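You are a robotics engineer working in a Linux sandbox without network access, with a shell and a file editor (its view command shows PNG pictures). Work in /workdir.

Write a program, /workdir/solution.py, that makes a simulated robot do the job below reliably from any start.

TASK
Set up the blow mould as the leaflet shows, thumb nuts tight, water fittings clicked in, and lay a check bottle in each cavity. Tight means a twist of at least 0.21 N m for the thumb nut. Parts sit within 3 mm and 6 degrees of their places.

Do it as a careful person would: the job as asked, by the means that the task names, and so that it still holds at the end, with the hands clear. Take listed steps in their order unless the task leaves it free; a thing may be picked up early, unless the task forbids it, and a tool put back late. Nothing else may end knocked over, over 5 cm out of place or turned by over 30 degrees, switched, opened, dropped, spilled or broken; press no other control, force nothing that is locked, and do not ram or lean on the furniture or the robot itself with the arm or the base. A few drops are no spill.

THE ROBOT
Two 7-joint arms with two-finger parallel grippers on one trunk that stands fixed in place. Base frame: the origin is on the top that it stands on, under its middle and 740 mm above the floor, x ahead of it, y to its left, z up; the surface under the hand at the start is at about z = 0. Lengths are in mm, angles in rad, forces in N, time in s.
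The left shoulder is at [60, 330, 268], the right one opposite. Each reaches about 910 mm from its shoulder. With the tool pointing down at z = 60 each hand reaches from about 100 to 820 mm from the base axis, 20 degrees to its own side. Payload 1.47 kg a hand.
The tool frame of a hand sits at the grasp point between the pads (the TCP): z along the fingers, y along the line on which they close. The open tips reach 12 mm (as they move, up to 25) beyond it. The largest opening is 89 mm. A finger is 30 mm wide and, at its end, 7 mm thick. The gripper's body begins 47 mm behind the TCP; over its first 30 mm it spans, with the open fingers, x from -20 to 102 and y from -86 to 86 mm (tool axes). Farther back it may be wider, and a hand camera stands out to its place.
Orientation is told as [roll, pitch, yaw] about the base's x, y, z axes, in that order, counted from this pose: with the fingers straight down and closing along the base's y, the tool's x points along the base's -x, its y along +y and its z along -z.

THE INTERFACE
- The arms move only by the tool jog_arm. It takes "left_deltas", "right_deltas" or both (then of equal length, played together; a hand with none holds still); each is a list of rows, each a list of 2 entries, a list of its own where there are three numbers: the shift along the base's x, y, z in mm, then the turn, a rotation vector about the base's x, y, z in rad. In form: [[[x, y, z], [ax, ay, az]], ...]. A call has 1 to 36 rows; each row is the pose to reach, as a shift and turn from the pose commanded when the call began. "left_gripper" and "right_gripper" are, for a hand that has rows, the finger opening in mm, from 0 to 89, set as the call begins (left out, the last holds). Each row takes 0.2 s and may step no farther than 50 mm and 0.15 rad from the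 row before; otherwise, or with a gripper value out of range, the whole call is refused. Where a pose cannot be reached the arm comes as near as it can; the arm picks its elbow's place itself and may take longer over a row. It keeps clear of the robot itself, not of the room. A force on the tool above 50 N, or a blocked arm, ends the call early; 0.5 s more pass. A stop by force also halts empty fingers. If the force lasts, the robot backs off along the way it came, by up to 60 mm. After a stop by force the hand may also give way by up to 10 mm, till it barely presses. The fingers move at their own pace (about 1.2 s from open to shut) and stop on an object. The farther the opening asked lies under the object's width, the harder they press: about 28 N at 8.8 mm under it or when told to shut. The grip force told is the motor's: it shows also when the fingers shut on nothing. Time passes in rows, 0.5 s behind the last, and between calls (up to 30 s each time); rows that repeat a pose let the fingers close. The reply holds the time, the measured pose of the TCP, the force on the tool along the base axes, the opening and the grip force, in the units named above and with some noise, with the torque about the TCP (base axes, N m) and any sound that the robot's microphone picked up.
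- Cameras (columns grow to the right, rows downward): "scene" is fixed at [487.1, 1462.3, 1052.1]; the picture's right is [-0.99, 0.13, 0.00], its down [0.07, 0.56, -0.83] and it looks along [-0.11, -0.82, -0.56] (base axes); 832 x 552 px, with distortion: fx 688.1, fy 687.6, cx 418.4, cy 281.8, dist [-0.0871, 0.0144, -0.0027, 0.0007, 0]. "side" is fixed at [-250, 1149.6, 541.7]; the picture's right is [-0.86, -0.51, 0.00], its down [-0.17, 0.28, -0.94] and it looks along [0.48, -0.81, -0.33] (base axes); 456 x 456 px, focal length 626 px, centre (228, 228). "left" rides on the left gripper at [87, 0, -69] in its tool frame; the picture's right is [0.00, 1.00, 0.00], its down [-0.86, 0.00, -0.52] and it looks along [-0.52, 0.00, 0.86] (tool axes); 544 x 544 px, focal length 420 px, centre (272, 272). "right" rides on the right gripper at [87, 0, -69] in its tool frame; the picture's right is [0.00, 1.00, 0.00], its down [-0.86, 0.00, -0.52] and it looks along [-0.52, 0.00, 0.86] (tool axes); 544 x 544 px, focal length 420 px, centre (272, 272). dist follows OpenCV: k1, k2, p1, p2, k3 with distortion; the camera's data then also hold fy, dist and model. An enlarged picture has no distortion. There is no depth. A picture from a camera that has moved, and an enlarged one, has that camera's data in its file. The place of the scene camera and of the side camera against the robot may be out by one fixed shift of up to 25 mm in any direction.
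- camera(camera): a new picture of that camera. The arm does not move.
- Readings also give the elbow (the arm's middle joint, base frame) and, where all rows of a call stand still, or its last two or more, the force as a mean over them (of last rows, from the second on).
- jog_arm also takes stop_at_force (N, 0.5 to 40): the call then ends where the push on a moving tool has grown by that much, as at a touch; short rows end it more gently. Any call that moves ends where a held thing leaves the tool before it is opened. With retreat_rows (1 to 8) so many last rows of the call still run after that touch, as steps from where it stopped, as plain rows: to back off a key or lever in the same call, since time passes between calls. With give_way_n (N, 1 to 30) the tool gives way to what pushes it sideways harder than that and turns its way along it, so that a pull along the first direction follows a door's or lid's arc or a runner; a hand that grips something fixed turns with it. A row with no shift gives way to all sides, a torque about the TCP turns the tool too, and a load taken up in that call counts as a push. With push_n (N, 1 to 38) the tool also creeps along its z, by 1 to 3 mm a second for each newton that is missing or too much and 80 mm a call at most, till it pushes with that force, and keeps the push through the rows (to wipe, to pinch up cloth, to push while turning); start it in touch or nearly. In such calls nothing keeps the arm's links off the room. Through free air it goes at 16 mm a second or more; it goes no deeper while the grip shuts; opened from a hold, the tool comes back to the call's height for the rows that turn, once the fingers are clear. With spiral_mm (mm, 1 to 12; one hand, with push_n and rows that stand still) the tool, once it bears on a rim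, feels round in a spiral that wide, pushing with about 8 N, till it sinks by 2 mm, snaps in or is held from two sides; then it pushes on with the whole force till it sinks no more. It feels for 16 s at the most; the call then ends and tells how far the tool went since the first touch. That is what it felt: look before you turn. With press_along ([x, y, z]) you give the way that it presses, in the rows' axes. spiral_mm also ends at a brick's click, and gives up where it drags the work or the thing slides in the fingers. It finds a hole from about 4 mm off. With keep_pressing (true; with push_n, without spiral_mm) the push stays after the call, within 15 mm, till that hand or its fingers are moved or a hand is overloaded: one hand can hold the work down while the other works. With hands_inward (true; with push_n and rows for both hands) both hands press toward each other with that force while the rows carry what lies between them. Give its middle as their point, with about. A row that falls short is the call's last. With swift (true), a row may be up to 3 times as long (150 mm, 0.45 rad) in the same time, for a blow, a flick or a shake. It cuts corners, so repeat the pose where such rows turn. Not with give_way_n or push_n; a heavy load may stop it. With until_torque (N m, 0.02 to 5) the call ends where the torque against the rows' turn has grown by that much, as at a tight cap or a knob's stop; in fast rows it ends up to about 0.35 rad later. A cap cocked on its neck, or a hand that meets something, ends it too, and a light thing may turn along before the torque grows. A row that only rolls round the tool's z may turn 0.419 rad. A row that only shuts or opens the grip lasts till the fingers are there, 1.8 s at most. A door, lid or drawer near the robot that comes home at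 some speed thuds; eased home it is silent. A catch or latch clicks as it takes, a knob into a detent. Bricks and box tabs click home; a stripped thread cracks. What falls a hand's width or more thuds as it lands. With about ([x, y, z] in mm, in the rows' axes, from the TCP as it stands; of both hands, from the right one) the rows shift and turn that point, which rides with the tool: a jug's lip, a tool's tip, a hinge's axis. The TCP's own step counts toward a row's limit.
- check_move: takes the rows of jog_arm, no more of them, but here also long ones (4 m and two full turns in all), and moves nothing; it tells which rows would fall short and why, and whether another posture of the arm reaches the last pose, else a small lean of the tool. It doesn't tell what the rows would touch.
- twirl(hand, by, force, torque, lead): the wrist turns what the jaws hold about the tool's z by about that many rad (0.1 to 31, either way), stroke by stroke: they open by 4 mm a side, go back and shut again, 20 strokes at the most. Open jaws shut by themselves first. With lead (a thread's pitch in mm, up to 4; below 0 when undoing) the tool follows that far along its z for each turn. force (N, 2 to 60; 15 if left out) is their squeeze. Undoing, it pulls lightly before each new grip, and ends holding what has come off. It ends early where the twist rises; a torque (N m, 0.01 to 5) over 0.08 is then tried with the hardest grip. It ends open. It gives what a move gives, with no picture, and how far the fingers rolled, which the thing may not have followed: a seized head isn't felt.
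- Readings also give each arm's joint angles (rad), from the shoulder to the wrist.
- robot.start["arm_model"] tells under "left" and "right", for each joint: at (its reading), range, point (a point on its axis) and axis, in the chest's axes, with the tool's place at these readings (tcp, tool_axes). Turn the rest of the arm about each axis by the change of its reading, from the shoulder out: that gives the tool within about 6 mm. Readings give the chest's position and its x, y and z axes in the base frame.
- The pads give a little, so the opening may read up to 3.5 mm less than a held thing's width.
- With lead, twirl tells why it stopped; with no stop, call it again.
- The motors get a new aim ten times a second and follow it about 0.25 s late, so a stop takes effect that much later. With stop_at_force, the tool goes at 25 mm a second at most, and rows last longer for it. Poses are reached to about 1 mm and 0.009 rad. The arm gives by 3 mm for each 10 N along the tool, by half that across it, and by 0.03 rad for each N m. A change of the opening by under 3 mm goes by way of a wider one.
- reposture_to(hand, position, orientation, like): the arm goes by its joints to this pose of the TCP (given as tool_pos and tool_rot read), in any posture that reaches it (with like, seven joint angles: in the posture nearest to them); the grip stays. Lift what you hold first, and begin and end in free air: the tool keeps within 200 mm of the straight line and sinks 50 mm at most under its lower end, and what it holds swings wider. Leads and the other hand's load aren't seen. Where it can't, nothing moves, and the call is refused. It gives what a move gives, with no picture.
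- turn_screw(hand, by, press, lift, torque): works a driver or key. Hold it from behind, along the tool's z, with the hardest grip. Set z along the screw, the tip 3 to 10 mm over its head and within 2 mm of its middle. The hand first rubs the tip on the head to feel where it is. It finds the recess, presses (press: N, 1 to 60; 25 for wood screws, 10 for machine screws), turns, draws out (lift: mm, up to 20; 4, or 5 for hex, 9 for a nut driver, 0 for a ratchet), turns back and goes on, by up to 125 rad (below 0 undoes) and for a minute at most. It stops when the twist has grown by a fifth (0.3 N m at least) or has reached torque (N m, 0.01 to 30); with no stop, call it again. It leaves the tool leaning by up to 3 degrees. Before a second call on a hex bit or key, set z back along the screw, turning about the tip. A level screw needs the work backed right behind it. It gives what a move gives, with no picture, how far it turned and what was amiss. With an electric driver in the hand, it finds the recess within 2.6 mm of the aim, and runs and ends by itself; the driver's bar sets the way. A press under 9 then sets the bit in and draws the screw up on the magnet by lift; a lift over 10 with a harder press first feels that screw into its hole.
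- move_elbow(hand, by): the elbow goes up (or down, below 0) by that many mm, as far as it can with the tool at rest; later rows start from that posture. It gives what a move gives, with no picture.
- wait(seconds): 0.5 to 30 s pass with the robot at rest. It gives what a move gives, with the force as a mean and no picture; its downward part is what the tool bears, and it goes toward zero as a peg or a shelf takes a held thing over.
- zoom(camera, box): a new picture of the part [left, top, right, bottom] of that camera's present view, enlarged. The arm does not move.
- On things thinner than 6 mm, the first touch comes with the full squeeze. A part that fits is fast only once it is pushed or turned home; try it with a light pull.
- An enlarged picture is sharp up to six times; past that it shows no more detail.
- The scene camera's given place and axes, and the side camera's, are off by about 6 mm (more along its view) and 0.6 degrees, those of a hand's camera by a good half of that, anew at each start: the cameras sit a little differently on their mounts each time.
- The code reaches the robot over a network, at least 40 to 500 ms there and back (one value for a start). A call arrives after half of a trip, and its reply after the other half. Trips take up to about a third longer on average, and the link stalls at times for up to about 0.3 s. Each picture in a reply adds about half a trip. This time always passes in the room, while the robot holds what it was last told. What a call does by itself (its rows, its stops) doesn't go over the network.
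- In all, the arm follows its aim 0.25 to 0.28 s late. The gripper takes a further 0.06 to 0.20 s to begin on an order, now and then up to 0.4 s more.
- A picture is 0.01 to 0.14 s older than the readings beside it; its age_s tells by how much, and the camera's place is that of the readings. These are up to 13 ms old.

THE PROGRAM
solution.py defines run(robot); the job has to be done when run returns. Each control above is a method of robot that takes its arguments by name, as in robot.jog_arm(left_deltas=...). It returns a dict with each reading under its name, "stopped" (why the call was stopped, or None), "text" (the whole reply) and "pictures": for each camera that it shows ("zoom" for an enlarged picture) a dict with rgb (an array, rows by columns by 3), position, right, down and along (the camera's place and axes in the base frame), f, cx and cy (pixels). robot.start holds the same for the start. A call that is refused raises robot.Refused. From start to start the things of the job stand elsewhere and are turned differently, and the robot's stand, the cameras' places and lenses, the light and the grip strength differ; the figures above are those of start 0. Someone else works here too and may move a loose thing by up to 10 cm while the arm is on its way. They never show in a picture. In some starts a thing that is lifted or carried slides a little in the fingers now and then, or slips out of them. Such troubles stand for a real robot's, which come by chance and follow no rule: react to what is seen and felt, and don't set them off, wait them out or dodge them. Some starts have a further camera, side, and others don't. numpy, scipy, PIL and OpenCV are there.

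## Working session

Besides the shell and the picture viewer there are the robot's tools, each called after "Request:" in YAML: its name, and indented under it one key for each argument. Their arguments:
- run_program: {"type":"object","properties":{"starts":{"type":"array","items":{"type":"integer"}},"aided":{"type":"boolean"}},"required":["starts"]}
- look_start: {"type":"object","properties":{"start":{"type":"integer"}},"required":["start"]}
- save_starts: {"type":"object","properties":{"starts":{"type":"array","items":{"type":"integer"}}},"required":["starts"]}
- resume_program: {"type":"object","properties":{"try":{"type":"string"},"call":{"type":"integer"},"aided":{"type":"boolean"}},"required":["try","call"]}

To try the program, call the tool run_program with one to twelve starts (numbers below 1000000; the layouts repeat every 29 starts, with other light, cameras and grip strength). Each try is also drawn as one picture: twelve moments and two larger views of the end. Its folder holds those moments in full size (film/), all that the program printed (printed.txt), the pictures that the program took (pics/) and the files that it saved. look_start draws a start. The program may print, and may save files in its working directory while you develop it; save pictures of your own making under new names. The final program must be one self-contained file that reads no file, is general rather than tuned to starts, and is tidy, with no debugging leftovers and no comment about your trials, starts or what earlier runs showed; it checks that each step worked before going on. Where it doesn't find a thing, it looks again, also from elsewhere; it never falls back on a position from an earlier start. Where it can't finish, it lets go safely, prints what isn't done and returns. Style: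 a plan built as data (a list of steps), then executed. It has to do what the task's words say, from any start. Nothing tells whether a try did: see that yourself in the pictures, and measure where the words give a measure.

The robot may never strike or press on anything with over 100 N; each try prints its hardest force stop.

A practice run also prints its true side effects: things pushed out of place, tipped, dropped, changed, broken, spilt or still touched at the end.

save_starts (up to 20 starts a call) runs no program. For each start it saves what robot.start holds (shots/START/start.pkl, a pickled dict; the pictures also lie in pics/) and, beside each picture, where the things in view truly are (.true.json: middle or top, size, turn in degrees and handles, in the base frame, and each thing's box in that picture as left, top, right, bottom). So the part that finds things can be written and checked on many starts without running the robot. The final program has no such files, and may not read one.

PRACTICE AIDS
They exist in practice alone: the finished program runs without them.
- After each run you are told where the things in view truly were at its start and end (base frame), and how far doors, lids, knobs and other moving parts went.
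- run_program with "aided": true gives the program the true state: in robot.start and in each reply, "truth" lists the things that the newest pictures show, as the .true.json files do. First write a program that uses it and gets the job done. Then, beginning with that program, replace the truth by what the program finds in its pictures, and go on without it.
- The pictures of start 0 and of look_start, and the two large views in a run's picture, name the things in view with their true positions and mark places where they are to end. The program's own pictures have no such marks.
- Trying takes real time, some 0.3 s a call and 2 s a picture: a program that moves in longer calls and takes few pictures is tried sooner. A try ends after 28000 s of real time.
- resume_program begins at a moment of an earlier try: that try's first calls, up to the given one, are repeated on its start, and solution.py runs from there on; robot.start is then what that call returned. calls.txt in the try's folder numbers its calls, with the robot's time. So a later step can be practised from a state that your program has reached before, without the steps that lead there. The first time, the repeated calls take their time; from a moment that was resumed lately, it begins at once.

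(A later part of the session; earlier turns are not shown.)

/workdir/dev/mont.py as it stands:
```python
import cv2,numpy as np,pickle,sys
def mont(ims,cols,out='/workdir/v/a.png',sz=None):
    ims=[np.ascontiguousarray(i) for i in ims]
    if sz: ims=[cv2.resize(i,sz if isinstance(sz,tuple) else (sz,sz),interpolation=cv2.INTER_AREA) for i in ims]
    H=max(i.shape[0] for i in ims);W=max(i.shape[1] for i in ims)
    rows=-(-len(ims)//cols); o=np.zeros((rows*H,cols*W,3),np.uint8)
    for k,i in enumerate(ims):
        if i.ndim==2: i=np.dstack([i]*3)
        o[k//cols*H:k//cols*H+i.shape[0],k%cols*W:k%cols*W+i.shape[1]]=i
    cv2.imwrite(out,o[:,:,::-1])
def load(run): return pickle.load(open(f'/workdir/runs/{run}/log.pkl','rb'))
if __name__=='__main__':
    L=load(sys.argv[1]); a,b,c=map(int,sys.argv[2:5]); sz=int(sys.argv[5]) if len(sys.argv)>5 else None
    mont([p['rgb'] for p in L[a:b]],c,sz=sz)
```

Request:
run_program:
  starts: [145,147,152,157,158,162,163,165,168,169,170,173]

```text
start 145: the program ran to its end; ended at 1776 s after 750 calls; force stops 0; side effects: none; picture: runs/045_start145/film.png
truly, at the start (base frame, mm): base insert middle [375.0, 320.0, 19.0], turned -179.0 degrees; base insert middle [265.0, 438.0, 19.0], turned 93.0 degrees; body insert middle [122.0, 65.0, 19.0], turned -82.0 degrees; body insert middle [127.0, 200.0, 19.0], turned -66.0 degrees; neck insert middle [235.0, 290.0, 19.0], turned 119.0 degrees; neck insert middle [474.0, 439.0, 19.0], turned 177.0 degrees; clamp bar middle [449.0, 101.0, 16.0], turned -87.0 degrees; guide pin middle [132.0, -72.0, 28.0], turned 15.0 degrees; guide bush middle [395.0, -116.0, 18.0], turned 48.0 degrees; check bottle middle [383.0, -221.0, 42.0], turned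 -90.0 degrees; clamp bar middle [513.0, 104.0, 16.0], turned -87.0 degrees; guide pin middle [424.0, -398.0, 28.0], turned 158.0 degrees; guide bush middle [467.0, -364.0, 18.0], turned -88.0 degrees; check bottle middle [383.0, -301.0, 42.0], turned -90.0 degrees; thumb nut middle [292.0, -130.0, 12.0], turned 87.0 degrees; blue water fitting middle [467.0, -73.0, 18.0], turned 152.0 degrees
truly, at the end (base frame, mm): base insert middle [256.0, 118.0, 43.0], turned -90.0 degrees; base insert middle [256.0, -18.0, 43.0], turned -90.0 degrees; body insert middle [300.0, 118.0, 43.0], turned 90.0 degrees; body insert middle [301.0, -18.0, 43.0], turned 90.0 degrees; neck insert middle [350.0, 118.0, 43.0], turned -90.0 degrees; neck insert middle [350.0, -18.0, 43.0], turned -90.0 degrees; clamp bar middle [372.0, 50.0, 44.0], turned -90.0 degrees; guide pin middle [333.0, 178.0, 55.0], turned 0.0 degrees; guide bush middle [277.0, 178.0, 45.0], turned 32.0 degrees; check bottle middle [309.0, 118.0, 62.0], turned -90.0 degrees; clamp bar middle [237.0, 49.0, 44.0], turned -90.0 degrees; guide pin middle [277.0, -78.0, 55.0], turned -169.0 degrees; guide bush middle [333.0, -78.0, 45.0], turned 106.0 degrees; check bottle middle [310.0, -18.0, 62.0], turned -90.0 degrees; thumb nut middle [373.0, 50.0, 55.0], turned -97.0 degrees; blue water fitting middle [225.0, 178.0, 47.0], turned -133.0 degrees
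thumb nut on the far stud: the thumb nut slipped out of the fingers.

start 147: the program ran to its end; ended at 1492 s after 645 calls; force stops 0; side effects: none; picture: runs/045_start147/film.png
truly, at the start (base frame, mm): base insert middle [322.0, 279.0, 19.0], turned 147.0 degrees; base insert middle [252.0, 139.0, 19.0], turned -29.0 degrees; body insert middle [406.0, 86.0, 19.0], turned -86.0 degrees; body insert middle [503.0, 69.0, 19.0], turned 45.0 degrees; neck insert middle [110.0, 147.0, 19.0], turned 44.0 degrees; neck insert middle [558.0, 252.0, 19.0], turned -63.0 degrees; clamp bar middle [456.0, -116.0, 16.0], turned -90.0 degrees; guide pin middle [498.0, -488.0, 28.0], turned -114.0 degrees; guide bush middle [345.0, -596.0, 18.0], turned -119.0 degrees; check bottle middle [383.0, -421.0, 42.0], turned -90.0 degrees; clamp bar middle [520.0, -116.0, 16.0], turned -90.0 degrees; guide pin middle [524.0, -364.0, 28.0], turned -123.0 degrees; guide bush middle [465.0, -357.0, 18.0], turned 110.0 degrees; check bottle middle [383.0, -501.0, 42.0], turned -90.0 degrees; thumb nut middle [198.0, -587.0, 7.0], turned -15.0 degrees; blue water fitting middle [399.0, -649.0, 18.0], turned 13.0 degrees
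truly, at the end (base frame, mm): base insert middle [256.0, -218.0, 43.0], turned -90.0 degrees; base insert middle [256.0, -82.0, 43.0], turned -90.0 degrees; body insert middle [301.0, -82.0, 43.0], turned -90.0 degrees; body insert middle [301.0, -218.0, 43.0], turned -90.0 degrees; neck insert middle [349.0, -82.0, 43.0], turned -90.0 degrees; neck insert middle [350.0, -218.0, 43.0], turned -90.0 degrees; clamp bar middle [372.0, -149.0, 44.0], turned -90.0 degrees; guide pin middle [277.0, -278.0, 55.0], turned -98.0 degrees; guide bush middle [333.0, -278.0, 45.0], turned -75.0 degrees; check bottle middle [309.0, -82.0, 62.0], turned -90.0 degrees; clamp bar middle [237.0, -149.0, 44.0], turned 90.0 degrees; guide pin middle [333.0, -22.0, 55.0], turned -63.0 degrees; guide bush middle [277.0, -22.0, 45.0], turned 117.0 degrees; check bottle middle [310.0, -218.0, 61.0], turned -90.0 degrees; thumb nut middle [237.0, -150.0, 55.0], turned 69.0 degrees; blue water fitting middle [225.0, -22.0, 47.0], turned -3.0 degrees

start 152: the program ran to its end; ended at 1626 s after 713 calls; force stops 0; side effects: none; picture: runs/045_start152/film.png
truly, at the start (base frame, mm): base insert middle [130.0, -40.0, 19.0], turned -136.0 degrees; base insert middle [514.0, 267.0, 19.0], turned 30.0 degrees; body insert middle [53.0, 146.0, 19.0], turned -171.0 degrees; body insert middle [474.0, 176.0, 19.0], turned -52.0 degrees; neck insert middle [381.0, 96.0, 19.0], turned -148.0 degrees; neck insert middle [242.0, 180.0, 19.0], turned 179.0 degrees; clamp bar middle [450.0, -79.0, 16.0], turned -94.0 degrees; guide pin middle [456.0, -290.0, 28.0], turned 124.0 degrees; guide bush middle [504.0, -280.0, 18.0], turned -37.0 degrees; check bottle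 middle [383.0, -421.0, 42.0], turned -90.0 degrees; clamp bar middle [514.0, -84.0, 16.0], turned -94.0 degrees; guide pin middle [4.0, -411.0, 28.0], turned 167.0 degrees; guide bush middle [494.0, -380.0, 18.0], turned 161.0 degrees; check bottle middle [383.0, -501.0, 42.0], turned -90.0 degrees; thumb nut middle [249.0, -612.0, 7.0], turned 147.0 degrees; blue water fitting middle [246.0, -338.0, 14.0], turned 9.0 degrees
truly, at the end (base frame, mm): base insert middle [256.0, -82.0, 43.0], turned -90.0 degrees; base insert middle [256.0, -218.0, 43.0], turned -90.0 degrees; body insert middle [300.0, -218.0, 43.0], turned 90.0 degrees; body insert middle [301.0, -82.0, 43.0], turned -90.0 degrees; neck insert middle [350.0, -82.0, 43.0], turned -90.0 degrees; neck insert middle [350.0, -218.0, 43.0], turned -90.0 degrees; clamp bar middle [373.0, -150.0, 44.0], turned -90.0 degrees; guide pin middle [333.0, -22.0, 55.0], turned 168.0 degrees; guide bush middle [277.0, -22.0, 45.0], turned 117.0 degrees; check bottle middle [311.0, -82.0, 61.0], turned -90.0 degrees; clamp bar middle [237.0, -151.0, 44.0], turned -90.0 degrees; guide pin middle [277.0, -278.0, 55.0], turned -143.0 degrees; guide bush middle [333.0, -278.0, 45.0], turned 161.0 degrees; check bottle middle [310.0, -218.0, 62.0], turned -91.0 degrees; thumb nut middle [237.0, -150.0, 55.0], turned 163.0 degrees; blue water fitting middle [225.0, -22.0, 47.0], turned 71.0 degrees
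clamp bar on the near stud: the clamp bar slipped out of the fingers.
thumb nut on the far stud: the thumb nut was not gripped squarely.
guide pin on the red side: the guide pin slipped out of the fingers.

start 157: the program ran to its end; ended at 3298 s after 1394 calls; force stops 0; side effects: none; picture: runs/045_start157/film.png
truly, at the start (base frame, mm): base insert middle [138.0, -177.0, 19.0], turned 34.0 degrees; base insert middle [112.0, 227.0, 19.0], turned 82.0 degrees; body insert middle [138.0, 142.0, 19.0], turned -146.0 degrees; body insert middle [264.0, 289.0, 19.0], turned 102.0 degrees; neck insert middle [458.0, 279.0, 19.0], turned -21.0 degrees; neck insert middle [276.0, 139.0, 19.0], turned -167.0 degrees; clamp bar middle [460.0, -69.0, 16.0], turned -90.0 degrees; guide pin middle [289.0, -608.0, 28.0], turned -109.0 degrees; guide bush middle [501.0, -357.0, 18.0], turned 52.0 degrees; check bottle middle [373.0, -424.0, 42.0], turned -90.0 degrees; clamp bar middle [524.0, -68.0, 16.0], turned -90.0 degrees; guide pin middle [145.0, -495.0, 28.0], turned 149.0 degrees; guide bush middle [505.0, -444.0, 18.0], turned 125.0 degrees; check bottle middle [373.0, -504.0, 42.0], turned -90.0 degrees; thumb nut middle [525.0, -292.0, 7.0], turned 172.0 degrees; blue water fitting middle [132.0, -612.0, 18.0], turned -15.0 degrees
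truly, at the end (base frame, mm): base insert middle [354.0, -218.0, 43.0], turned 90.0 degrees; base insert middle [354.0, -82.0, 43.0], turned 90.0 degrees; body insert middle [310.0, -218.0, 43.0], turned 90.0 degrees; body insert middle [310.0, -82.0, 43.0], turned 90.0 degrees; neck insert middle [260.0, -82.0, 43.0], turned 90.0 degrees; neck insert middle [260.0, -218.0, 43.0], turned 90.0 degrees; clamp bar middle [237.0, -150.0, 44.0], turned -90.0 degrees; guide pin middle [289.0, -608.0, 28.0], turned -109.0 degrees; guide bush middle [501.0, -357.0, 18.0], turned 52.0 degrees; check bottle middle [373.0, -424.0, 42.0], turned -90.0 degrees; clamp bar middle [374.0, -150.0, 44.0], turned -90.0 degrees; guide pin middle [145.0, -495.0, 28.0], turned 149.0 degrees; guide bush middle [505.0, -444.0, 18.0], turned 125.0 degrees; check bottle middle [373.0, -504.0, 42.0], turned -90.0 degrees; thumb nut middle [373.0, -150.0, 55.0], turned 130.0 degrees; blue water fitting middle [135.0, -614.0, 18.0], turned -9.0 degrees
thumb nut on the far stud: the thumb nut does not sit in the fingers as it should.
blue water fitting on the blue side: the blue water fitting does not go in.
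blue water fitting on the blue side: the blue water fitting does not go in.
blue water fitting on the blue side: the blue water fitting does not go in.
blue water fitting on the blue side: the blue water fitting does not go in.
blue water fitting on the blue side: the blue water fitting does not go in.
blue water fitting on the blue side: the blue water fitting does not go in.
blue water fitting on the blue side: the blue water fitting does not go in.
blue water fitting on the blue side: the blue water fitting does not go in.
blue water fitting on the blue side: the blue water fitting does not go in.
blue water fitting on the blue side: the blue water fitting does not go in.
blue water fitting on the blue side: the blue water fitting does not go in.
blue water fitting on the blue side: the blue water fitting does not go in.
blue water fitting on the blue side: the blue water fitting does not go in.
blue water fitting on the blue side: the blue water fitting does not go in.
blue water fitting on the blue side: the blue water fitting does not go in.
Stopped: gave up on the blue water fitting on the blue side.
Not done: blue water fitting on the blue side.
Not done: red water fitting on the red side.
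Not done: guide bush on the blue side.
Not done: guide bush on the red side.
Not done: guide pin on the blue side.
Not done: guide pin on the red side.
Not done: check bottle on the blue side.
Not done: check bottle on the red side.

start 158: the program ran to its end; ended at 1893 s after 737 calls; force stops 0; side effects: none; picture: runs/045_start158/film.png
truly, at the start (base frame, mm): base insert middle [268.0, 398.0, 19.0], turned 108.0 degrees; base insert middle [302.0, 558.0, 19.0], turned -140.0 degrees; body insert middle [177.0, 374.0, 19.0], turned 30.0 degrees; body insert middle [211.0, 494.0, 19.0], turned 131.0 degrees; neck insert middle [462.0, 376.0, 19.0], turned -148.0 degrees; neck insert middle [438.0, 556.0, 19.0], turned 155.0 degrees; clamp bar middle [445.0, 211.0, 16.0], turned -90.0 degrees; guide pin middle [140.0, -291.0, 28.0], turned 179.0 degrees; guide bush middle [128.0, -195.0, 18.0], turned -100.0 degrees; check bottle middle [389.0, -125.0, 42.0], turned -95.0 degrees; clamp bar middle [509.0, 211.0, 16.0], turned -90.0 degrees; guide pin middle [511.0, 14.0, 28.0], turned 92.0 degrees; guide bush middle [196.0, -289.0, 10.0], turned -5.0 degrees; thumb nut middle [452.0, 52.0, 7.0], turned 165.0 degrees; blue water fitting middle [564.0, -157.0, 18.0], turned -12.0 degrees; thumb nut middle [167.0, 149.0, 7.0], turned 121.0 degrees
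truly, at the end (base frame, mm): base insert middle [256.0, 218.0, 43.0], turned -90.0 degrees; base insert middle [256.0, 82.0, 43.0], turned -90.0 degrees; body insert middle [301.0, 218.0, 43.0], turned -90.0 degrees; body insert middle [300.0, 82.0, 43.0], turned -90.0 degrees; neck insert middle [350.0, 218.0, 43.0], turned -90.0 degrees; neck insert middle [350.0, 82.0, 43.0], turned -90.0 degrees; clamp bar middle [374.0, 150.0, 44.0], turned -90.0 degrees; guide pin middle [277.0, 22.0, 55.0], turned -31.0 degrees; guide bush middle [277.0, 278.0, 45.0], turned -41.0 degrees; check bottle middle [309.0, 219.0, 62.0], turned -90.0 degrees; clamp bar middle [237.0, 149.0, 44.0], turned -90.0 degrees; guide pin middle [333.0, 278.0, 55.0], turned 93.0 degrees; guide bush middle [333.0, 22.0, 45.0], turned -135.0 degrees; check bottle middle [310.0, 82.0, 62.0], turned -90.0 degrees; thumb nut middle [373.0, 150.0, 55.0], turned 133.0 degrees; blue water fitting middle [225.0, 278.0, 47.0], turned 30.0 degrees
base insert on the blue side: the base insert slipped out of the fingers.
base insert on the red side: the base insert was not gripped squarely.

start 162: the program ran to its end; ended at 1643 s after 658 calls; force stops 0; side effects: none; picture: runs/045_start162/film.png
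truly, at the start (base frame, mm): base insert middle [244.0, 539.0, 19.0], turned -12.0 degrees; base insert middle [428.0, 488.0, 19.0], turned 102.0 degrees; body insert middle [509.0, 489.0, 19.0], turned 146.0 degrees; body insert middle [163.0, 676.0, 19.0], turned -9.0 degrees; neck insert middle [113.0, 516.0, 19.0], turned -14.0 degrees; neck insert middle [400.0, 628.0, 19.0], turned -31.0 degrees; clamp bar middle [454.0, 311.0, 16.0], turned -87.0 degrees; guide pin middle [435.0, 73.0, 28.0], turned -46.0 degrees; guide bush middle [488.0, 88.0, 18.0], turned -14.0 degrees; check bottle middle [383.0, -21.0, 42.0], turned -90.0 degrees; clamp bar middle [518.0, 314.0, 16.0], turned -87.0 degrees; guide pin middle [169.0, 162.0, 28.0], turned -83.0 degrees; guide bush middle [475.0, -11.0, 18.0], turned 39.0 degrees; check bottle middle [383.0, -101.0, 42.0], turned -90.0 degrees; thumb nut middle [164.0, 249.0, 7.0], turned 71.0 degrees; blue water fitting middle [472.0, 163.0, 18.0], turned -105.0 degrees
truly, at the end (base frame, mm): base insert middle [256.0, 318.0, 43.0], turned -90.0 degrees; base insert middle [256.0, 182.0, 43.0], turned -90.0 degrees; body insert middle [300.0, 318.0, 43.0], turned 90.0 degrees; body insert middle [301.0, 182.0, 43.0], turned 90.0 degrees; neck insert middle [350.0, 318.0, 43.0], turned -90.0 degrees; neck insert middle [350.0, 182.0, 43.0], turned -90.0 degrees; clamp bar middle [373.0, 250.0, 44.0], turned -90.0 degrees; guide pin middle [277.0, 122.0, 55.0], turned -59.0 degrees; guide bush middle [277.0, 378.0, 45.0], turned 16.0 degrees; check bottle middle [310.0, 318.0, 62.0], turned -90.0 degrees; clamp bar middle [237.0, 250.0, 44.0], turned 90.0 degrees; guide pin middle [333.0, 378.0, 55.0], turned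 -99.0 degrees; guide bush middle [333.0, 122.0, 45.0], turned -51.0 degrees; check bottle middle [310.0, 182.0, 62.0], turned -90.0 degrees; thumb nut middle [373.0, 250.0, 55.0], turned 146.0 degrees; blue water fitting middle [225.0, 378.0, 47.0], turned -151.0 degrees

start 163: the program ran to its end; ended at 1994 s after 770 calls; force stops 0; side effects: none; picture: runs/045_start163/film.png
truly, at the start (base frame, mm): base insert middle [287.0, 480.0, 19.0], turned -24.0 degrees; base insert middle [402.0, 469.0, 19.0], turned 80.0 degrees; body insert middle [73.0, 467.0, 19.0], turned 74.0 degrees; body insert middle [167.0, 645.0, 19.0], turned 16.0 degrees; neck insert middle [394.0, 695.0, 19.0], turned 174.0 degrees; neck insert middle [415.0, 595.0, 19.0], turned 13.0 degrees; clamp bar middle [450.0, 313.0, 16.0], turned -90.0 degrees; guide pin middle [386.0, 72.0, 9.0], turned -166.0 degrees; guide bush middle [532.0, -49.0, 18.0], turned 58.0 degrees; check bottle middle [372.0, -22.0, 42.0], turned -89.0 degrees; clamp bar middle [514.0, 313.0, 16.0], turned -90.0 degrees; guide pin middle [413.0, -234.0, 28.0], turned -29.0 degrees; guide bush middle [367.0, -246.0, 18.0], turned -57.0 degrees; check bottle middle [374.0, -102.0, 42.0], turned -89.0 degrees; thumb nut middle [218.0, -224.0, 7.0], turned 50.0 degrees; blue water fitting middle [478.0, 135.0, 18.0], turned -149.0 degrees
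truly, at the end (base frame, mm): base insert middle [256.0, 318.0, 43.0], turned -90.0 degrees; base insert middle [256.0, 182.0, 43.0], turned -90.0 degrees; body insert middle [300.0, 318.0, 43.0], turned -90.0 degrees; body insert middle [300.0, 182.0, 43.0], turned 90.0 degrees; neck insert middle [350.0, 182.0, 43.0], turned -90.0 degrees; neck insert middle [350.0, 318.0, 43.0], turned -90.0 degrees; clamp bar middle [374.0, 251.0, 44.0], turned -90.0 degrees; guide pin middle [277.0, 122.0, 55.0], turned 170.0 degrees; guide bush middle [277.0, 378.0, 45.0], turned 150.0 degrees; check bottle middle [309.0, 318.0, 62.0], turned -90.0 degrees; clamp bar middle [237.0, 251.0, 44.0], turned 90.0 degrees; guide pin middle [333.0, 378.0, 55.0], turned 77.0 degrees; guide bush middle [333.0, 122.0, 45.0], turned 18.0 degrees; check bottle middle [309.0, 182.0, 62.0], turned -90.0 degrees; thumb nut middle [237.0, 250.0, 55.0], turned -166.0 degrees; blue water fitting middle [225.0, 378.0, 47.0], turned -14.0 degrees
neck insert on the blue side: the neck insert is not found in its place.
body insert on the blue side: the body insert slipped out of the fingers.

start 165: the program ran to its end; ended at 1800 s after 697 calls; force stops 0; side effects: none; picture: runs/045_start165/film.png
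truly, at the start (base frame, mm): base insert middle [149.0, -192.0, 19.0], turned -155.0 degrees; base insert middle [302.0, 247.0, 19.0], turned -174.0 degrees; body insert middle [509.0, 153.0, 19.0], turned 89.0 degrees; body insert middle [268.0, 102.0, 19.0], turned -118.0 degrees; neck insert middle [167.0, 128.0, 19.0], turned 150.0 degrees; neck insert middle [420.0, 183.0, 19.0], turned -172.0 degrees; clamp bar middle [453.0, -90.0, 16.0], turned -90.0 degrees; guide pin middle [458.0, -259.0, 28.0], turned -143.0 degrees; guide bush middle [308.0, -628.0, 18.0], turned -107.0 degrees; check bottle middle [383.0, -421.0, 42.0], turned -90.0 degrees; clamp bar middle [517.0, -90.0, 16.0], turned -90.0 degrees; guide pin middle [153.0, -269.0, 28.0], turned -8.0 degrees; guide bush middle [198.0, -601.0, 18.0], turned 4.0 degrees; check bottle middle [383.0, -501.0, 42.0], turned -90.0 degrees; thumb nut middle [218.0, -540.0, 25.0], turned -80.0 degrees; blue water fitting middle [171.0, -319.0, 18.0], turned 177.0 degrees
truly, at the end (base frame, mm): base insert middle [256.0, -82.0, 43.0], turned -90.0 degrees; base insert middle [256.0, -218.0, 43.0], turned -90.0 degrees; body insert middle [300.0, -218.0, 43.0], turned -90.0 degrees; body insert middle [300.0, -82.0, 43.0], turned 90.0 degrees; neck insert middle [350.0, -218.0, 43.0], turned -90.0 degrees; neck insert middle [350.0, -82.0, 43.0], turned -90.0 degrees; clamp bar middle [373.0, -150.0, 44.0], turned -90.0 degrees; guide pin middle [333.0, -22.0, 55.0], turned -54.0 degrees; guide bush middle [333.0, -278.0, 45.0], turned 14.0 degrees; check bottle middle [310.0, -82.0, 62.0], turned -90.0 degrees; clamp bar middle [237.0, -151.0, 44.0], turned -90.0 degrees; guide pin middle [277.0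, -278.0, 55.0], turned 143.0 degrees; guide bush middle [277.0, -22.0, 45.0], turned -153.0 degrees; check bottle middle [309.0, -218.0, 62.0], turned -90.0 degrees; thumb nut middle [237.0, -150.0, 55.0], turned -48.0 degrees; blue water fitting middle [225.0, -22.0, 47.0], turned 57.0 degrees
base insert on the blue side: the base insert was not gripped squarely.

start 168: the program ran to its end; ended at 1687 s after 746 calls; force stops 0; side effects: none; picture: runs/045_start168/film.png
truly, at the start (base frame, mm): base insert middle [153.0, 208.0, 19.0], turned -70.0 degrees; base insert middle [171.0, -183.0, 19.0], turned -100.0 degrees; body insert middle [116.0, 16.0, 19.0], turned -158.0 degrees; body insert middle [331.0, 215.0, 19.0], turned 102.0 degrees; neck insert middle [220.0, 105.0, 19.0], turned -26.0 degrees; neck insert middle [425.0, 88.0, 19.0], turned -162.0 degrees; clamp bar middle [454.0, -80.0, 16.0], turned -95.0 degrees; guide pin middle [489.0, -220.0, 28.0], turned 70.0 degrees; guide bush middle [490.0, -349.0, 18.0], turned 76.0 degrees; check bottle middle [383.0, -421.0, 42.0], turned -90.0 degrees; clamp bar middle [518.0, -85.0, 16.0], turned -95.0 degrees; guide pin middle [296.0, -621.0, 28.0], turned 68.0 degrees; guide bush middle [112.0, -211.0, 18.0], turned -91.0 degrees; check bottle middle [383.0, -501.0, 42.0], turned -90.0 degrees; thumb nut middle [214.0, -426.0, 25.0], turned -119.0 degrees; blue water fitting middle [154.0, -288.0, 18.0], turned 84.0 degrees
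truly, at the end (base frame, mm): base insert middle [256.0, -218.0, 43.0], turned -90.0 degrees; base insert middle [256.0, -82.0, 43.0], turned -90.0 degrees; body insert middle [300.0, -218.0, 43.0], turned -90.0 degrees; body insert middle [301.0, -82.0, 43.0], turned 90.0 degrees; neck insert middle [350.0, -218.0, 43.0], turned -90.0 degrees; neck insert middle [350.0, -82.0, 43.0], turned -90.0 degrees; clamp bar middle [373.0, -151.0, 44.0], turned -90.0 degrees; guide pin middle [333.0, -22.0, 55.0], turned 115.0 degrees; guide bush middle [333.0, -278.0, 45.0], turned -120.0 degrees; check bottle middle [310.0, -82.0, 62.0], turned -90.0 degrees; clamp bar middle [238.0, -149.0, 44.0], turned -90.0 degrees; guide pin middle [277.0, -278.0, 55.0], turned -143.0 degrees; guide bush middle [277.0, -22.0, 45.0], turned 179.0 degrees; check bottle middle [309.0, -218.0, 62.0], turned -90.0 degrees; thumb nut middle [237.0, -150.0, 55.0], turned 49.0 degrees; blue water fitting middle [225.0, -22.0, 47.0], turned 114.0 degrees
body insert on the red side: the body insert slipped out of the fingers.

start 169: the program ran to its end; ended at 1526 s after 649 calls; force stops 0; side effects: none; picture: runs/045_start169/film.png
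truly, at the start (base frame, mm): base insert middle [180.0, 492.0, 19.0], turned 41.0 degrees; base insert middle [200.0, 690.0, 19.0], turned -13.0 degrees; body insert middle [489.0, 553.0, 19.0], turned -37.0 degrees; body insert middle [325.0, 635.0, 19.0], turned -154.0 degrees; neck insert middle [275.0, 494.0, 19.0], turned -34.0 degrees; neck insert middle [491.0, 455.0, 19.0], turned 29.0 degrees; clamp bar middle [448.0, 294.0, 16.0], turned -90.0 degrees; guide pin middle [177.0, -232.0, 28.0], turned 146.0 degrees; guide bush middle [193.0, 183.0, 18.0], turned -35.0 degrees; check bottle middle [383.0, -21.0, 42.0], turned -90.0 degrees; clamp bar middle [512.0, 294.0, 16.0], turned -90.0 degrees; guide pin middle [218.0, 83.0, 28.0], turned 155.0 degrees; guide bush middle [405.0, -223.0, 18.0], turned -155.0 degrees; check bottle middle [383.0, -101.0, 42.0], turned -90.0 degrees; thumb nut middle [161.0, -131.0, 7.0], turned -16.0 degrees; blue water fitting middle [406.0, 65.0, 18.0], turned 122.0 degrees
truly, at the end (base frame, mm): base insert middle [256.0, 318.0, 43.0], turned -90.0 degrees; base insert middle [256.0, 182.0, 43.0], turned -90.0 degrees; body insert middle [301.0, 318.0, 43.0], turned -90.0 degrees; body insert middle [301.0, 182.0, 43.0], turned 90.0 degrees; neck insert middle [350.0, 318.0, 43.0], turned -90.0 degrees; neck insert middle [350.0, 182.0, 43.0], turned -90.0 degrees; clamp bar middle [373.0, 250.0, 44.0], turned -90.0 degrees; guide pin middle [277.0, 122.0, 55.0], turned -139.0 degrees; guide bush middle [277.0, 378.0, 45.0], turned -140.0 degrees; check bottle middle [309.0, 318.0, 62.0], turned -90.0 degrees; clamp bar middle [237.0, 250.0, 44.0], turned 90.0 degrees; guide pin middle [333.0, 378.0, 55.0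], turned -100.0 degrees; guide bush middle [333.0, 122.0, 45.0], turned -108.0 degrees; check bottle middle [309.0, 182.0, 62.0], turned -90.0 degrees; thumb nut middle [237.0, 250.0, 55.0], turned -123.0 degrees; blue water fitting middle [225.0, 378.0, 47.0], turned 152.0 degrees

start 170: the program ran to its end; ended at 1734 s after 671 calls; force stops 0; side effects: none; picture: runs/045_start170/film.png
truly, at the start (base frame, mm): base insert middle [128.0, 229.0, 19.0], turned -76.0 degrees; base insert middle [455.0, 352.0, 19.0], turned -10.0 degrees; body insert middle [144.0, 73.0, 19.0], turned 148.0 degrees; body insert middle [277.0, 189.0, 19.0], turned 50.0 degrees; neck insert middle [328.0, 302.0, 19.0], turned 41.0 degrees; neck insert middle [403.0, 205.0, 19.0], turned 121.0 degrees; clamp bar middle [453.0, 10.0, 16.0], turned -90.0 degrees; guide pin middle [242.0, -546.0, 28.0], turned 116.0 degrees; guide bush middle [248.0, -504.0, 18.0], turned 115.0 degrees; check bottle middle [383.0, -321.0, 42.0], turned -90.0 degrees; clamp bar middle [517.0, 10.0, 16.0], turned -90.0 degrees; guide pin middle [487.0, -127.0, 28.0], turned 100.0 degrees; guide bush middle [441.0, -506.0, 18.0], turned -103.0 degrees; check bottle middle [383.0, -401.0, 42.0], turned -90.0 degrees; thumb nut middle [175.0, -149.0, 7.0], turned -26.0 degrees; blue water fitting middle [161.0, -366.0, 9.0], turned -100.0 degrees
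truly, at the end (base frame, mm): base insert middle [256.0, 18.0, 43.0], turned -90.0 degrees; base insert middle [256.0, -118.0, 43.0], turned -90.0 degrees; body insert middle [301.0, 18.0, 43.0], turned 90.0 degrees; body insert middle [301.0, -118.0, 43.0], turned -90.0 degrees; neck insert middle [350.0, -118.0, 43.0], turned -90.0 degrees; neck insert middle [350.0, 18.0, 43.0], turned -90.0 degrees; clamp bar middle [373.0, -50.0, 44.0], turned -90.0 degrees; guide pin middle [277.0, -178.0, 55.0], turned -109.0 degrees; guide bush middle [277.0, 78.0, 45.0], turned -82.0 degrees; check bottle middle [311.0, 18.0, 61.0], turned -90.0 degrees; clamp bar middle [238.0, -50.0, 44.0], turned -90.0 degrees; guide pin middle [333.0, 78.0, 55.0], turned 70.0 degrees; guide bush middle [333.0, -178.0, 45.0], turned -147.0 degrees; check bottle middle [309.0, -117.0, 62.0], turned -90.0 degrees; thumb nut middle [237.0, -50.0, 55.0], turned -109.0 degrees; blue water fitting middle [225.0, 78.0, 47.0], turned -67.0 degrees

start 173: the program ran to its end; ended at 1452 s after 633 calls; force stops 0; side effects: none; picture: runs/045_start173/film.png
truly, at the start (base frame, mm): base insert middle [241.0, 481.0, 19.0], turned -175.0 degrees; base insert middle [361.0, 366.0, 19.0], turned 176.0 degrees; body insert middle [234.0, 333.0, 19.0], turned -42.0 degrees; body insert middle [116.0, 200.0, 19.0], turned 98.0 degrees; neck insert middle [472.0, 310.0, 19.0], turned -22.0 degrees; neck insert middle [489.0, 434.0, 19.0], turned 174.0 degrees; clamp bar middle [452.0, 152.0, 16.0], turned -90.0 degrees; guide pin middle [492.0, -103.0, 28.0], turned -156.0 degrees; guide bush middle [293.0, -357.0, 18.0], turned 30.0 degrees; check bottle middle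 [386.0, -163.0, 42.0], turned -92.0 degrees; clamp bar middle [516.0, 151.0, 16.0], turned -90.0 degrees; guide pin middle [516.0, -154.0, 28.0], turned 98.0 degrees; guide bush middle [94.0, -195.0, 18.0], turned 5.0 degrees; check bottle middle [383.0, -243.0, 42.0], turned -92.0 degrees; thumb nut middle [356.0, -98.0, 25.0], turned 161.0 degrees; blue water fitting middle [133.0, -166.0, 18.0], turned -66.0 degrees
truly, at the end (base frame, mm): base insert middle [256.0, 32.0, 43.0], turned -90.0 degrees; base insert middle [256.0, 168.0, 43.0], turned -90.0 degrees; body insert middle [301.0, 168.0, 43.0], turned -90.0 degrees; body insert middle [301.0, 32.0, 43.0], turned 90.0 degrees; neck insert middle [350.0, 168.0, 43.0], turned -90.0 degrees; neck insert middle [350.0, 32.0, 43.0], turned -90.0 degrees; clamp bar middle [373.0, 100.0, 44.0], turned -90.0 degrees; guide pin middle [333.0, 228.0, 55.0], turned -141.0 degrees; guide bush middle [333.0, -28.0, 45.0], turned -105.0 degrees; check bottle middle [309.0, 168.0, 62.0], turned -89.0 degrees; clamp bar middle [237.0, 100.0, 44.0], turned -90.0 degrees; guide pin middle [277.0, -28.0, 55.0], turned 159.0 degrees; guide bush middle [277.0, 228.0, 45.0], turned -3.0 degrees; check bottle middle [309.0, 32.0, 62.0], turned -90.0 degrees; thumb nut middle [373.0, 100.0, 55.0], turned 114.0 degrees; blue water fitting middle [225.0, 228.0, 47.0], turned 175.0 degrees
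```

```bash
cd /workdir; ls runs/045_start157 runs/045_start157/pics | head -50; head -40 runs/045_start157/calls.txt | cut -c1-220
```

```text
runs/045_start157:
calls.txt
film
film.png
pics
printed.txt
solution.py

runs/045_start157/pics:
000_left.json
000_left.png
000_right.json
000_right.png
000_scene.json
000_scene.png
000_side.json
000_side.png
007_right.json
007_right.png
015_left.json
015_left.png
017_left.json
017_left.png
020_left.json
020_left.png
022_left.json
022_left.png
028_right.json
028_right.png
031_right.json
031_right.png
034_zoom.json
034_zoom.png
037_zoom.json
037_zoom.png
039_zoom.json
039_zoom.png
046_zoom.json
046_zoom.png
048_zoom.json
048_zoom.png
051_zoom.json
051_zoom.png
058_zoom.json
058_zoom.png
060_zoom.json
060_zoom.png
063_zoom.json
063_zoom.png
065_zoom.json
1 2.9 s reposture_to
2 5.8 s reposture_to
3 9.2 s reposture_to
4 12.5 s reposture_to
5 12.5 s camera
6 14.4 s reposture_to
7 16.1 s reposture_to
8 17.9 s reposture_to
9 21.0 s reposture_to
10 23.2 s reposture_to
11 23.3 s camera
12 26.8 s reposture_to
13 26.9 s camera
14 29.2 s reposture_to
15 29.2 s camera
16 30.9 s reposture_to
17 31.0 s camera
18 33.9 s reposture_to
19 36.6 s reposture_to
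20 39.0 s reposture_to
21 41.4 s reposture_to
22 41.5 s camera
23 43.0 s reposture_to
24 43.0 s camera
25 45.3 s reposture_to
26 47.0 s reposture_to
27 47.0 s zoom
28 48.5 s reposture_to
29 48.5 s zoom
30 50.7 s reposture_to
31 50.7 s zoom
32 56.2 s reposture_to
33 58.8 s reposture_to
34 60.9 s reposture_to
35 63.0 s reposture_to
36 63.0 s zoom
37 65.2 s reposture_to
38 65.3 s zoom
39 70.5 s reposture_to
40 70.6 s zoom
```

View /workdir/runs/045_start157/film.png

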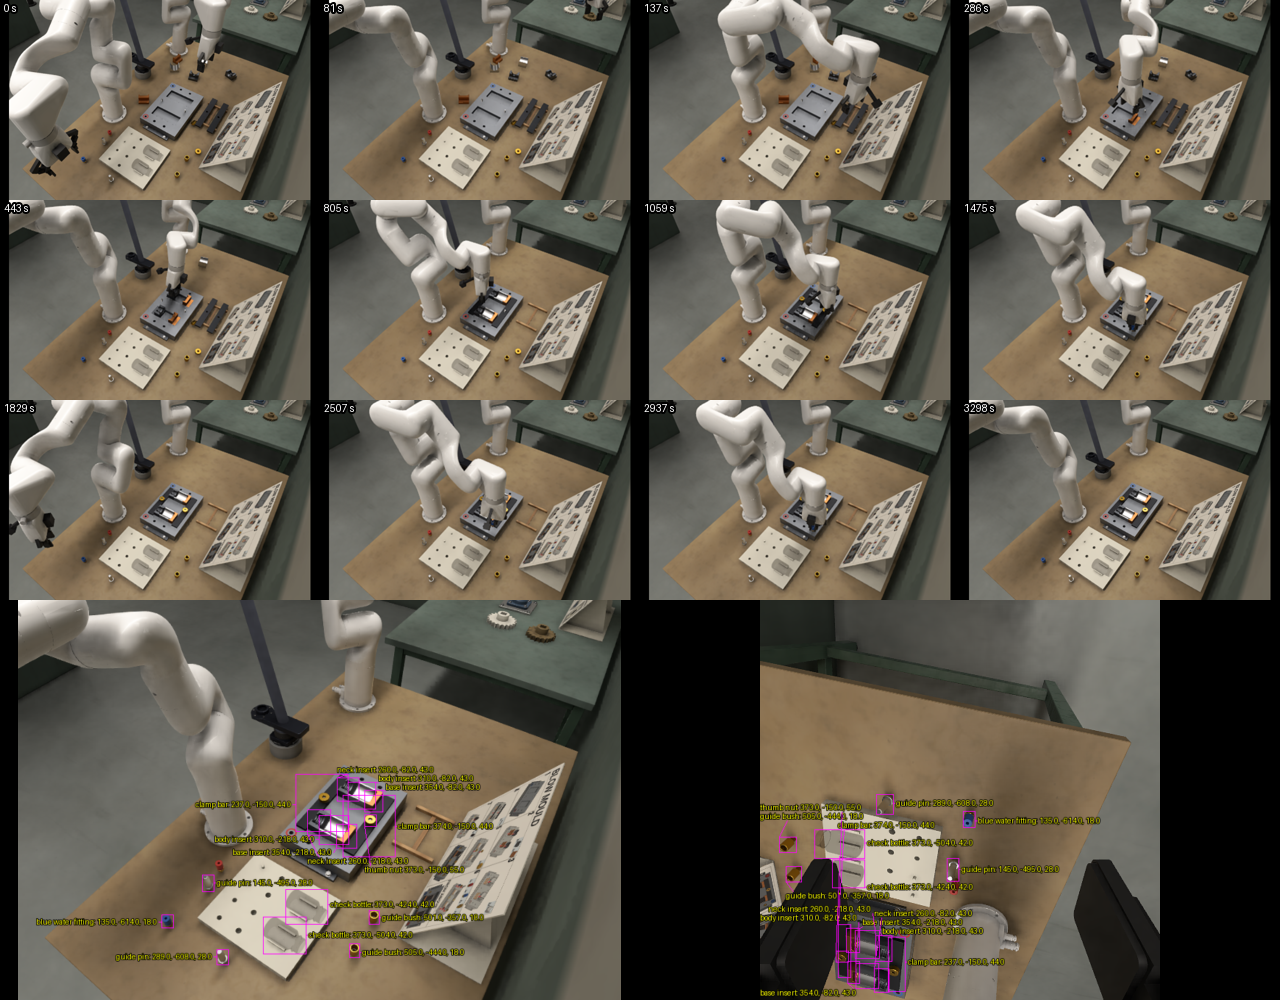

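```bash
cd /workdir; cat dev/lib.py; cat runs/045_start157/pics/007_right.json | head -30; python3 - <<'E'
import cv2,numpy as np
d='runs/045_start157/pics/'
ims=[cv2.imread(d+n+'.png') for n in ('007_right','015_left','034_zoom','037_zoom','039_zoom','046_zoom')]
ims=[cv2.resize(i,(544,544)) for i in ims]
cv2.imwrite('v/a.png',np.vstack([np.hstack(ims[:3]),np.hstack(ims[3:])]))
E
```

```text
import sys,time,pickle,glob; sys.path.insert(0,'/workdir/dev')
for _f in sorted(glob.glob('/workdir/dev/src/*.py')): exec(compile(open(_f).read(),_f,'exec'))
def yaw_of(pose): return float(np.arctan2(pose[1, 0], pose[0, 0]))
from mont import mont,load
np.set_printoptions(precision=2,suppress=True,linewidth=200)
CORR0={'left':frame([-.64,-3.15,7.04],turn(np.array([1.24,.68,6.39])*1e-3)),'right':frame([-.79,1.54,0],turn(np.array([-.16,.39,-.19])*1e-3))}
def bright(view,s=1): return cv2.resize((255*(view.rgb/255.)**.7).astype(np.uint8),None,fx=s,fy=s)
def draw(view,shape,pose,im=None,col=(0,255,0),others=(),s=1):
    if im is None: im=bright(view,s)
    e=view.visible_edges(shape,pose,others)
    for u in view.project(apply(pose,e[:,:3])): cv2.circle(im,tuple(((u+.5)*s-.5).round().astype(int).tolist()),1,col,-1)
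    return im
def startpkl(s): return pickle.load(open(f'/workdir/shots/{s}/start.pkl','rb'))
ALLK={k.name:k for k in (*SMALL_KINDS,BAR,MOULD,TRAY,BAR_REST,LEAFLET,ARM_COLUMN,POLE)}
class Log:
        if not path.endswith('.pkl'): path=sorted(glob.glob('/workdir/runs/%s*'%path))[0]+'/log.pkl'
        s.L=L=pickle.load(open(path,'rb')); s._v={}
        def cam(h,c):
            k=object.__new__(Camera); k.shift,k.spin=np.zeros(3),np.eye(3)
            if isinstance(c,dict): k.correction,k.tint=c['correction'],c['tint']
            else: k.correction,k.tint=c[1],c[2]
            return k
        s.cams={h:cam(h,c) for h,c in L['cameras'].items()}
        s.arms={h:Arm(L['start'],h) for h in HANDS}
    def view(s,n):
        if n not in s._v:
            d=s.L['views'][n]; g=d['given']
            pic=dict(right=g[:3,0],down=g[:3,1],along=g[:3,2],position=g[:3,3],f=d['f'],cx=d['centre'][0]+.5,cy=d['centre'][1]+.5,rgb=cv2.imdecode(d['rgb'],1))
            s._v[n]=View(pic,s.cams[d['hand']],fingers(round(d['gap'])),d['balls'])
        return s._v[n]
    def room(s,lst=None):
        r=Room(s.arms.values()); r.things=[Thing(ALLK[n],p.copy()) for n,p in (s.L['room'] if lst is None else lst)]; return r
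{"position": [291.5, -130.6, 500.7], "right": [-0.0046, 1.0, 0.0001], "down": [1.0, 0.0046, -0.002], "along": [-0.002, 0.0001, -1.0], "f": 419.8, "cx": 272.0, "cy": 272.0, "age_s": 0.042}
```

View /workdir/v/a.png

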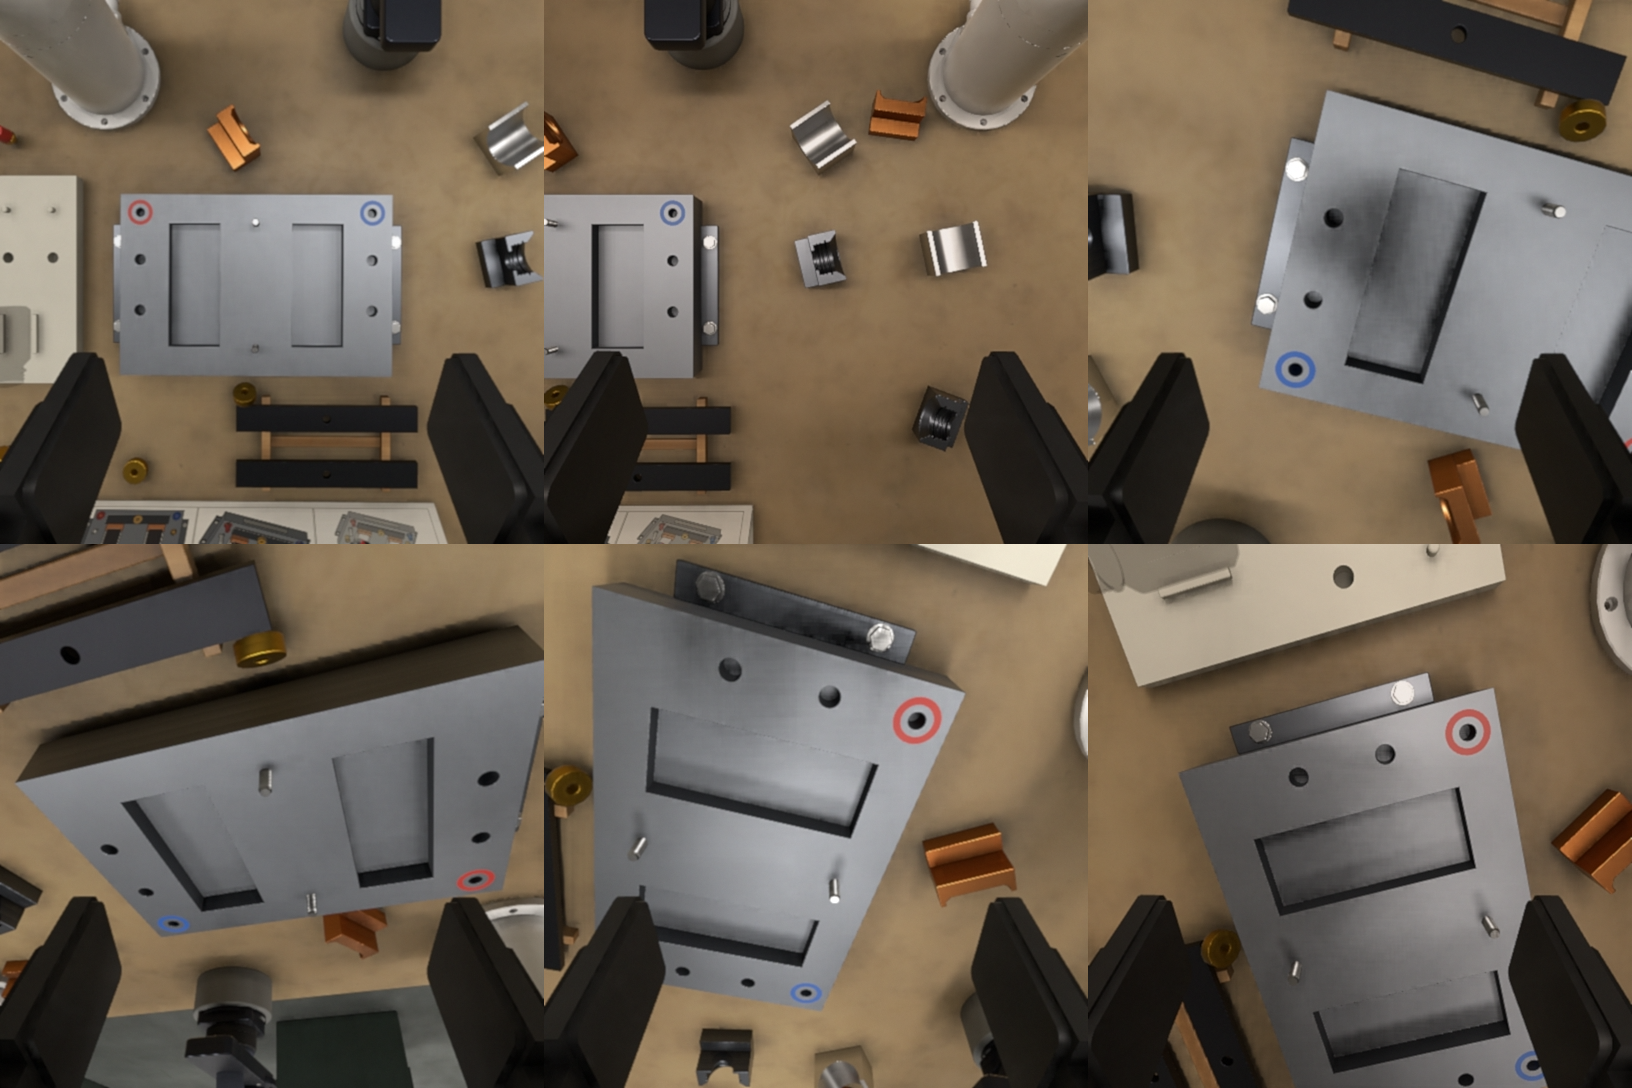

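Request:
save_starts:
  starts: [157]

```text
shots/157: start.pkl, pics/000_scene.true.json, pics/000_right.true.json, pics/000_left.true.json, pics/000_side.true.json
```

```bash
cd /workdir; ls runs/*/log.pkl | wc -l; ls runs/045_start157/pics/*.png | head -14; cat dev/mont.py; cat dev/ed.py
```

```text
105
runs/045_start157/pics/000_left.png
runs/045_start157/pics/000_right.png
runs/045_start157/pics/000_scene.png
runs/045_start157/pics/000_side.png
runs/045_start157/pics/007_right.png
runs/045_start157/pics/015_left.png
runs/045_start157/pics/017_left.png
runs/045_start157/pics/020_left.png
runs/045_start157/pics/022_left.png
runs/045_start157/pics/028_right.png
runs/045_start157/pics/031_right.png
runs/045_start157/pics/034_zoom.png
runs/045_start157/pics/037_zoom.png
runs/045_start157/pics/039_zoom.png
import cv2,numpy as np,pickle,sys
def mont(ims,cols,out='/workdir/v/a.png',sz=None):
    ims=[np.ascontiguousarray(i) for i in ims]
    if sz: ims=[cv2.resize(i,sz if isinstance(sz,tuple) else (sz,sz),interpolation=cv2.INTER_AREA) for i in ims]
    H=max(i.shape[0] for i in ims);W=max(i.shape[1] for i in ims)
    rows=-(-len(ims)//cols); o=np.zeros((rows*H,cols*W,3),np.uint8)
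    for k,i in enumerate(ims):
        if i.ndim==2: i=np.dstack([i]*3)
        o[k//cols*H:k//cols*H+i.shape[0],k%cols*W:k%cols*W+i.shape[1]]=i
    cv2.imwrite(out,o[:,:,::-1])
def load(run): return pickle.load(open(f'/workdir/runs/{run}/log.pkl','rb'))
if __name__=='__main__':
    L=load(sys.argv[1]); a,b,c=map(int,sys.argv[2:5]); sz=int(sys.argv[5]) if len(sys.argv)>5 else None
    mont([p['rgb'] for p in L[a:b]],c,sz=sz)
def sub(p,old,new):
    import glob
    if '/' not in p: p=glob.glob('/workdir/dev/src/%s*'%p)[0]
    s=open(p).read(); assert s.count(old)==1,(p,old,s.count(old)); open(p,'w').write(s.replace(old,new))
def cut(p,a,b,new):
    import glob
    if '/' not in p: p=glob.glob('/workdir/dev/src/%s*'%p)[0]
    s=open(p).read(); assert s.count(a)==1,(a,s.count(a)); i=s.index(a); j=len(s) if b is None else s.index(b,i+1); open(p,'w').write(s[:i]+new+s[j:])
```

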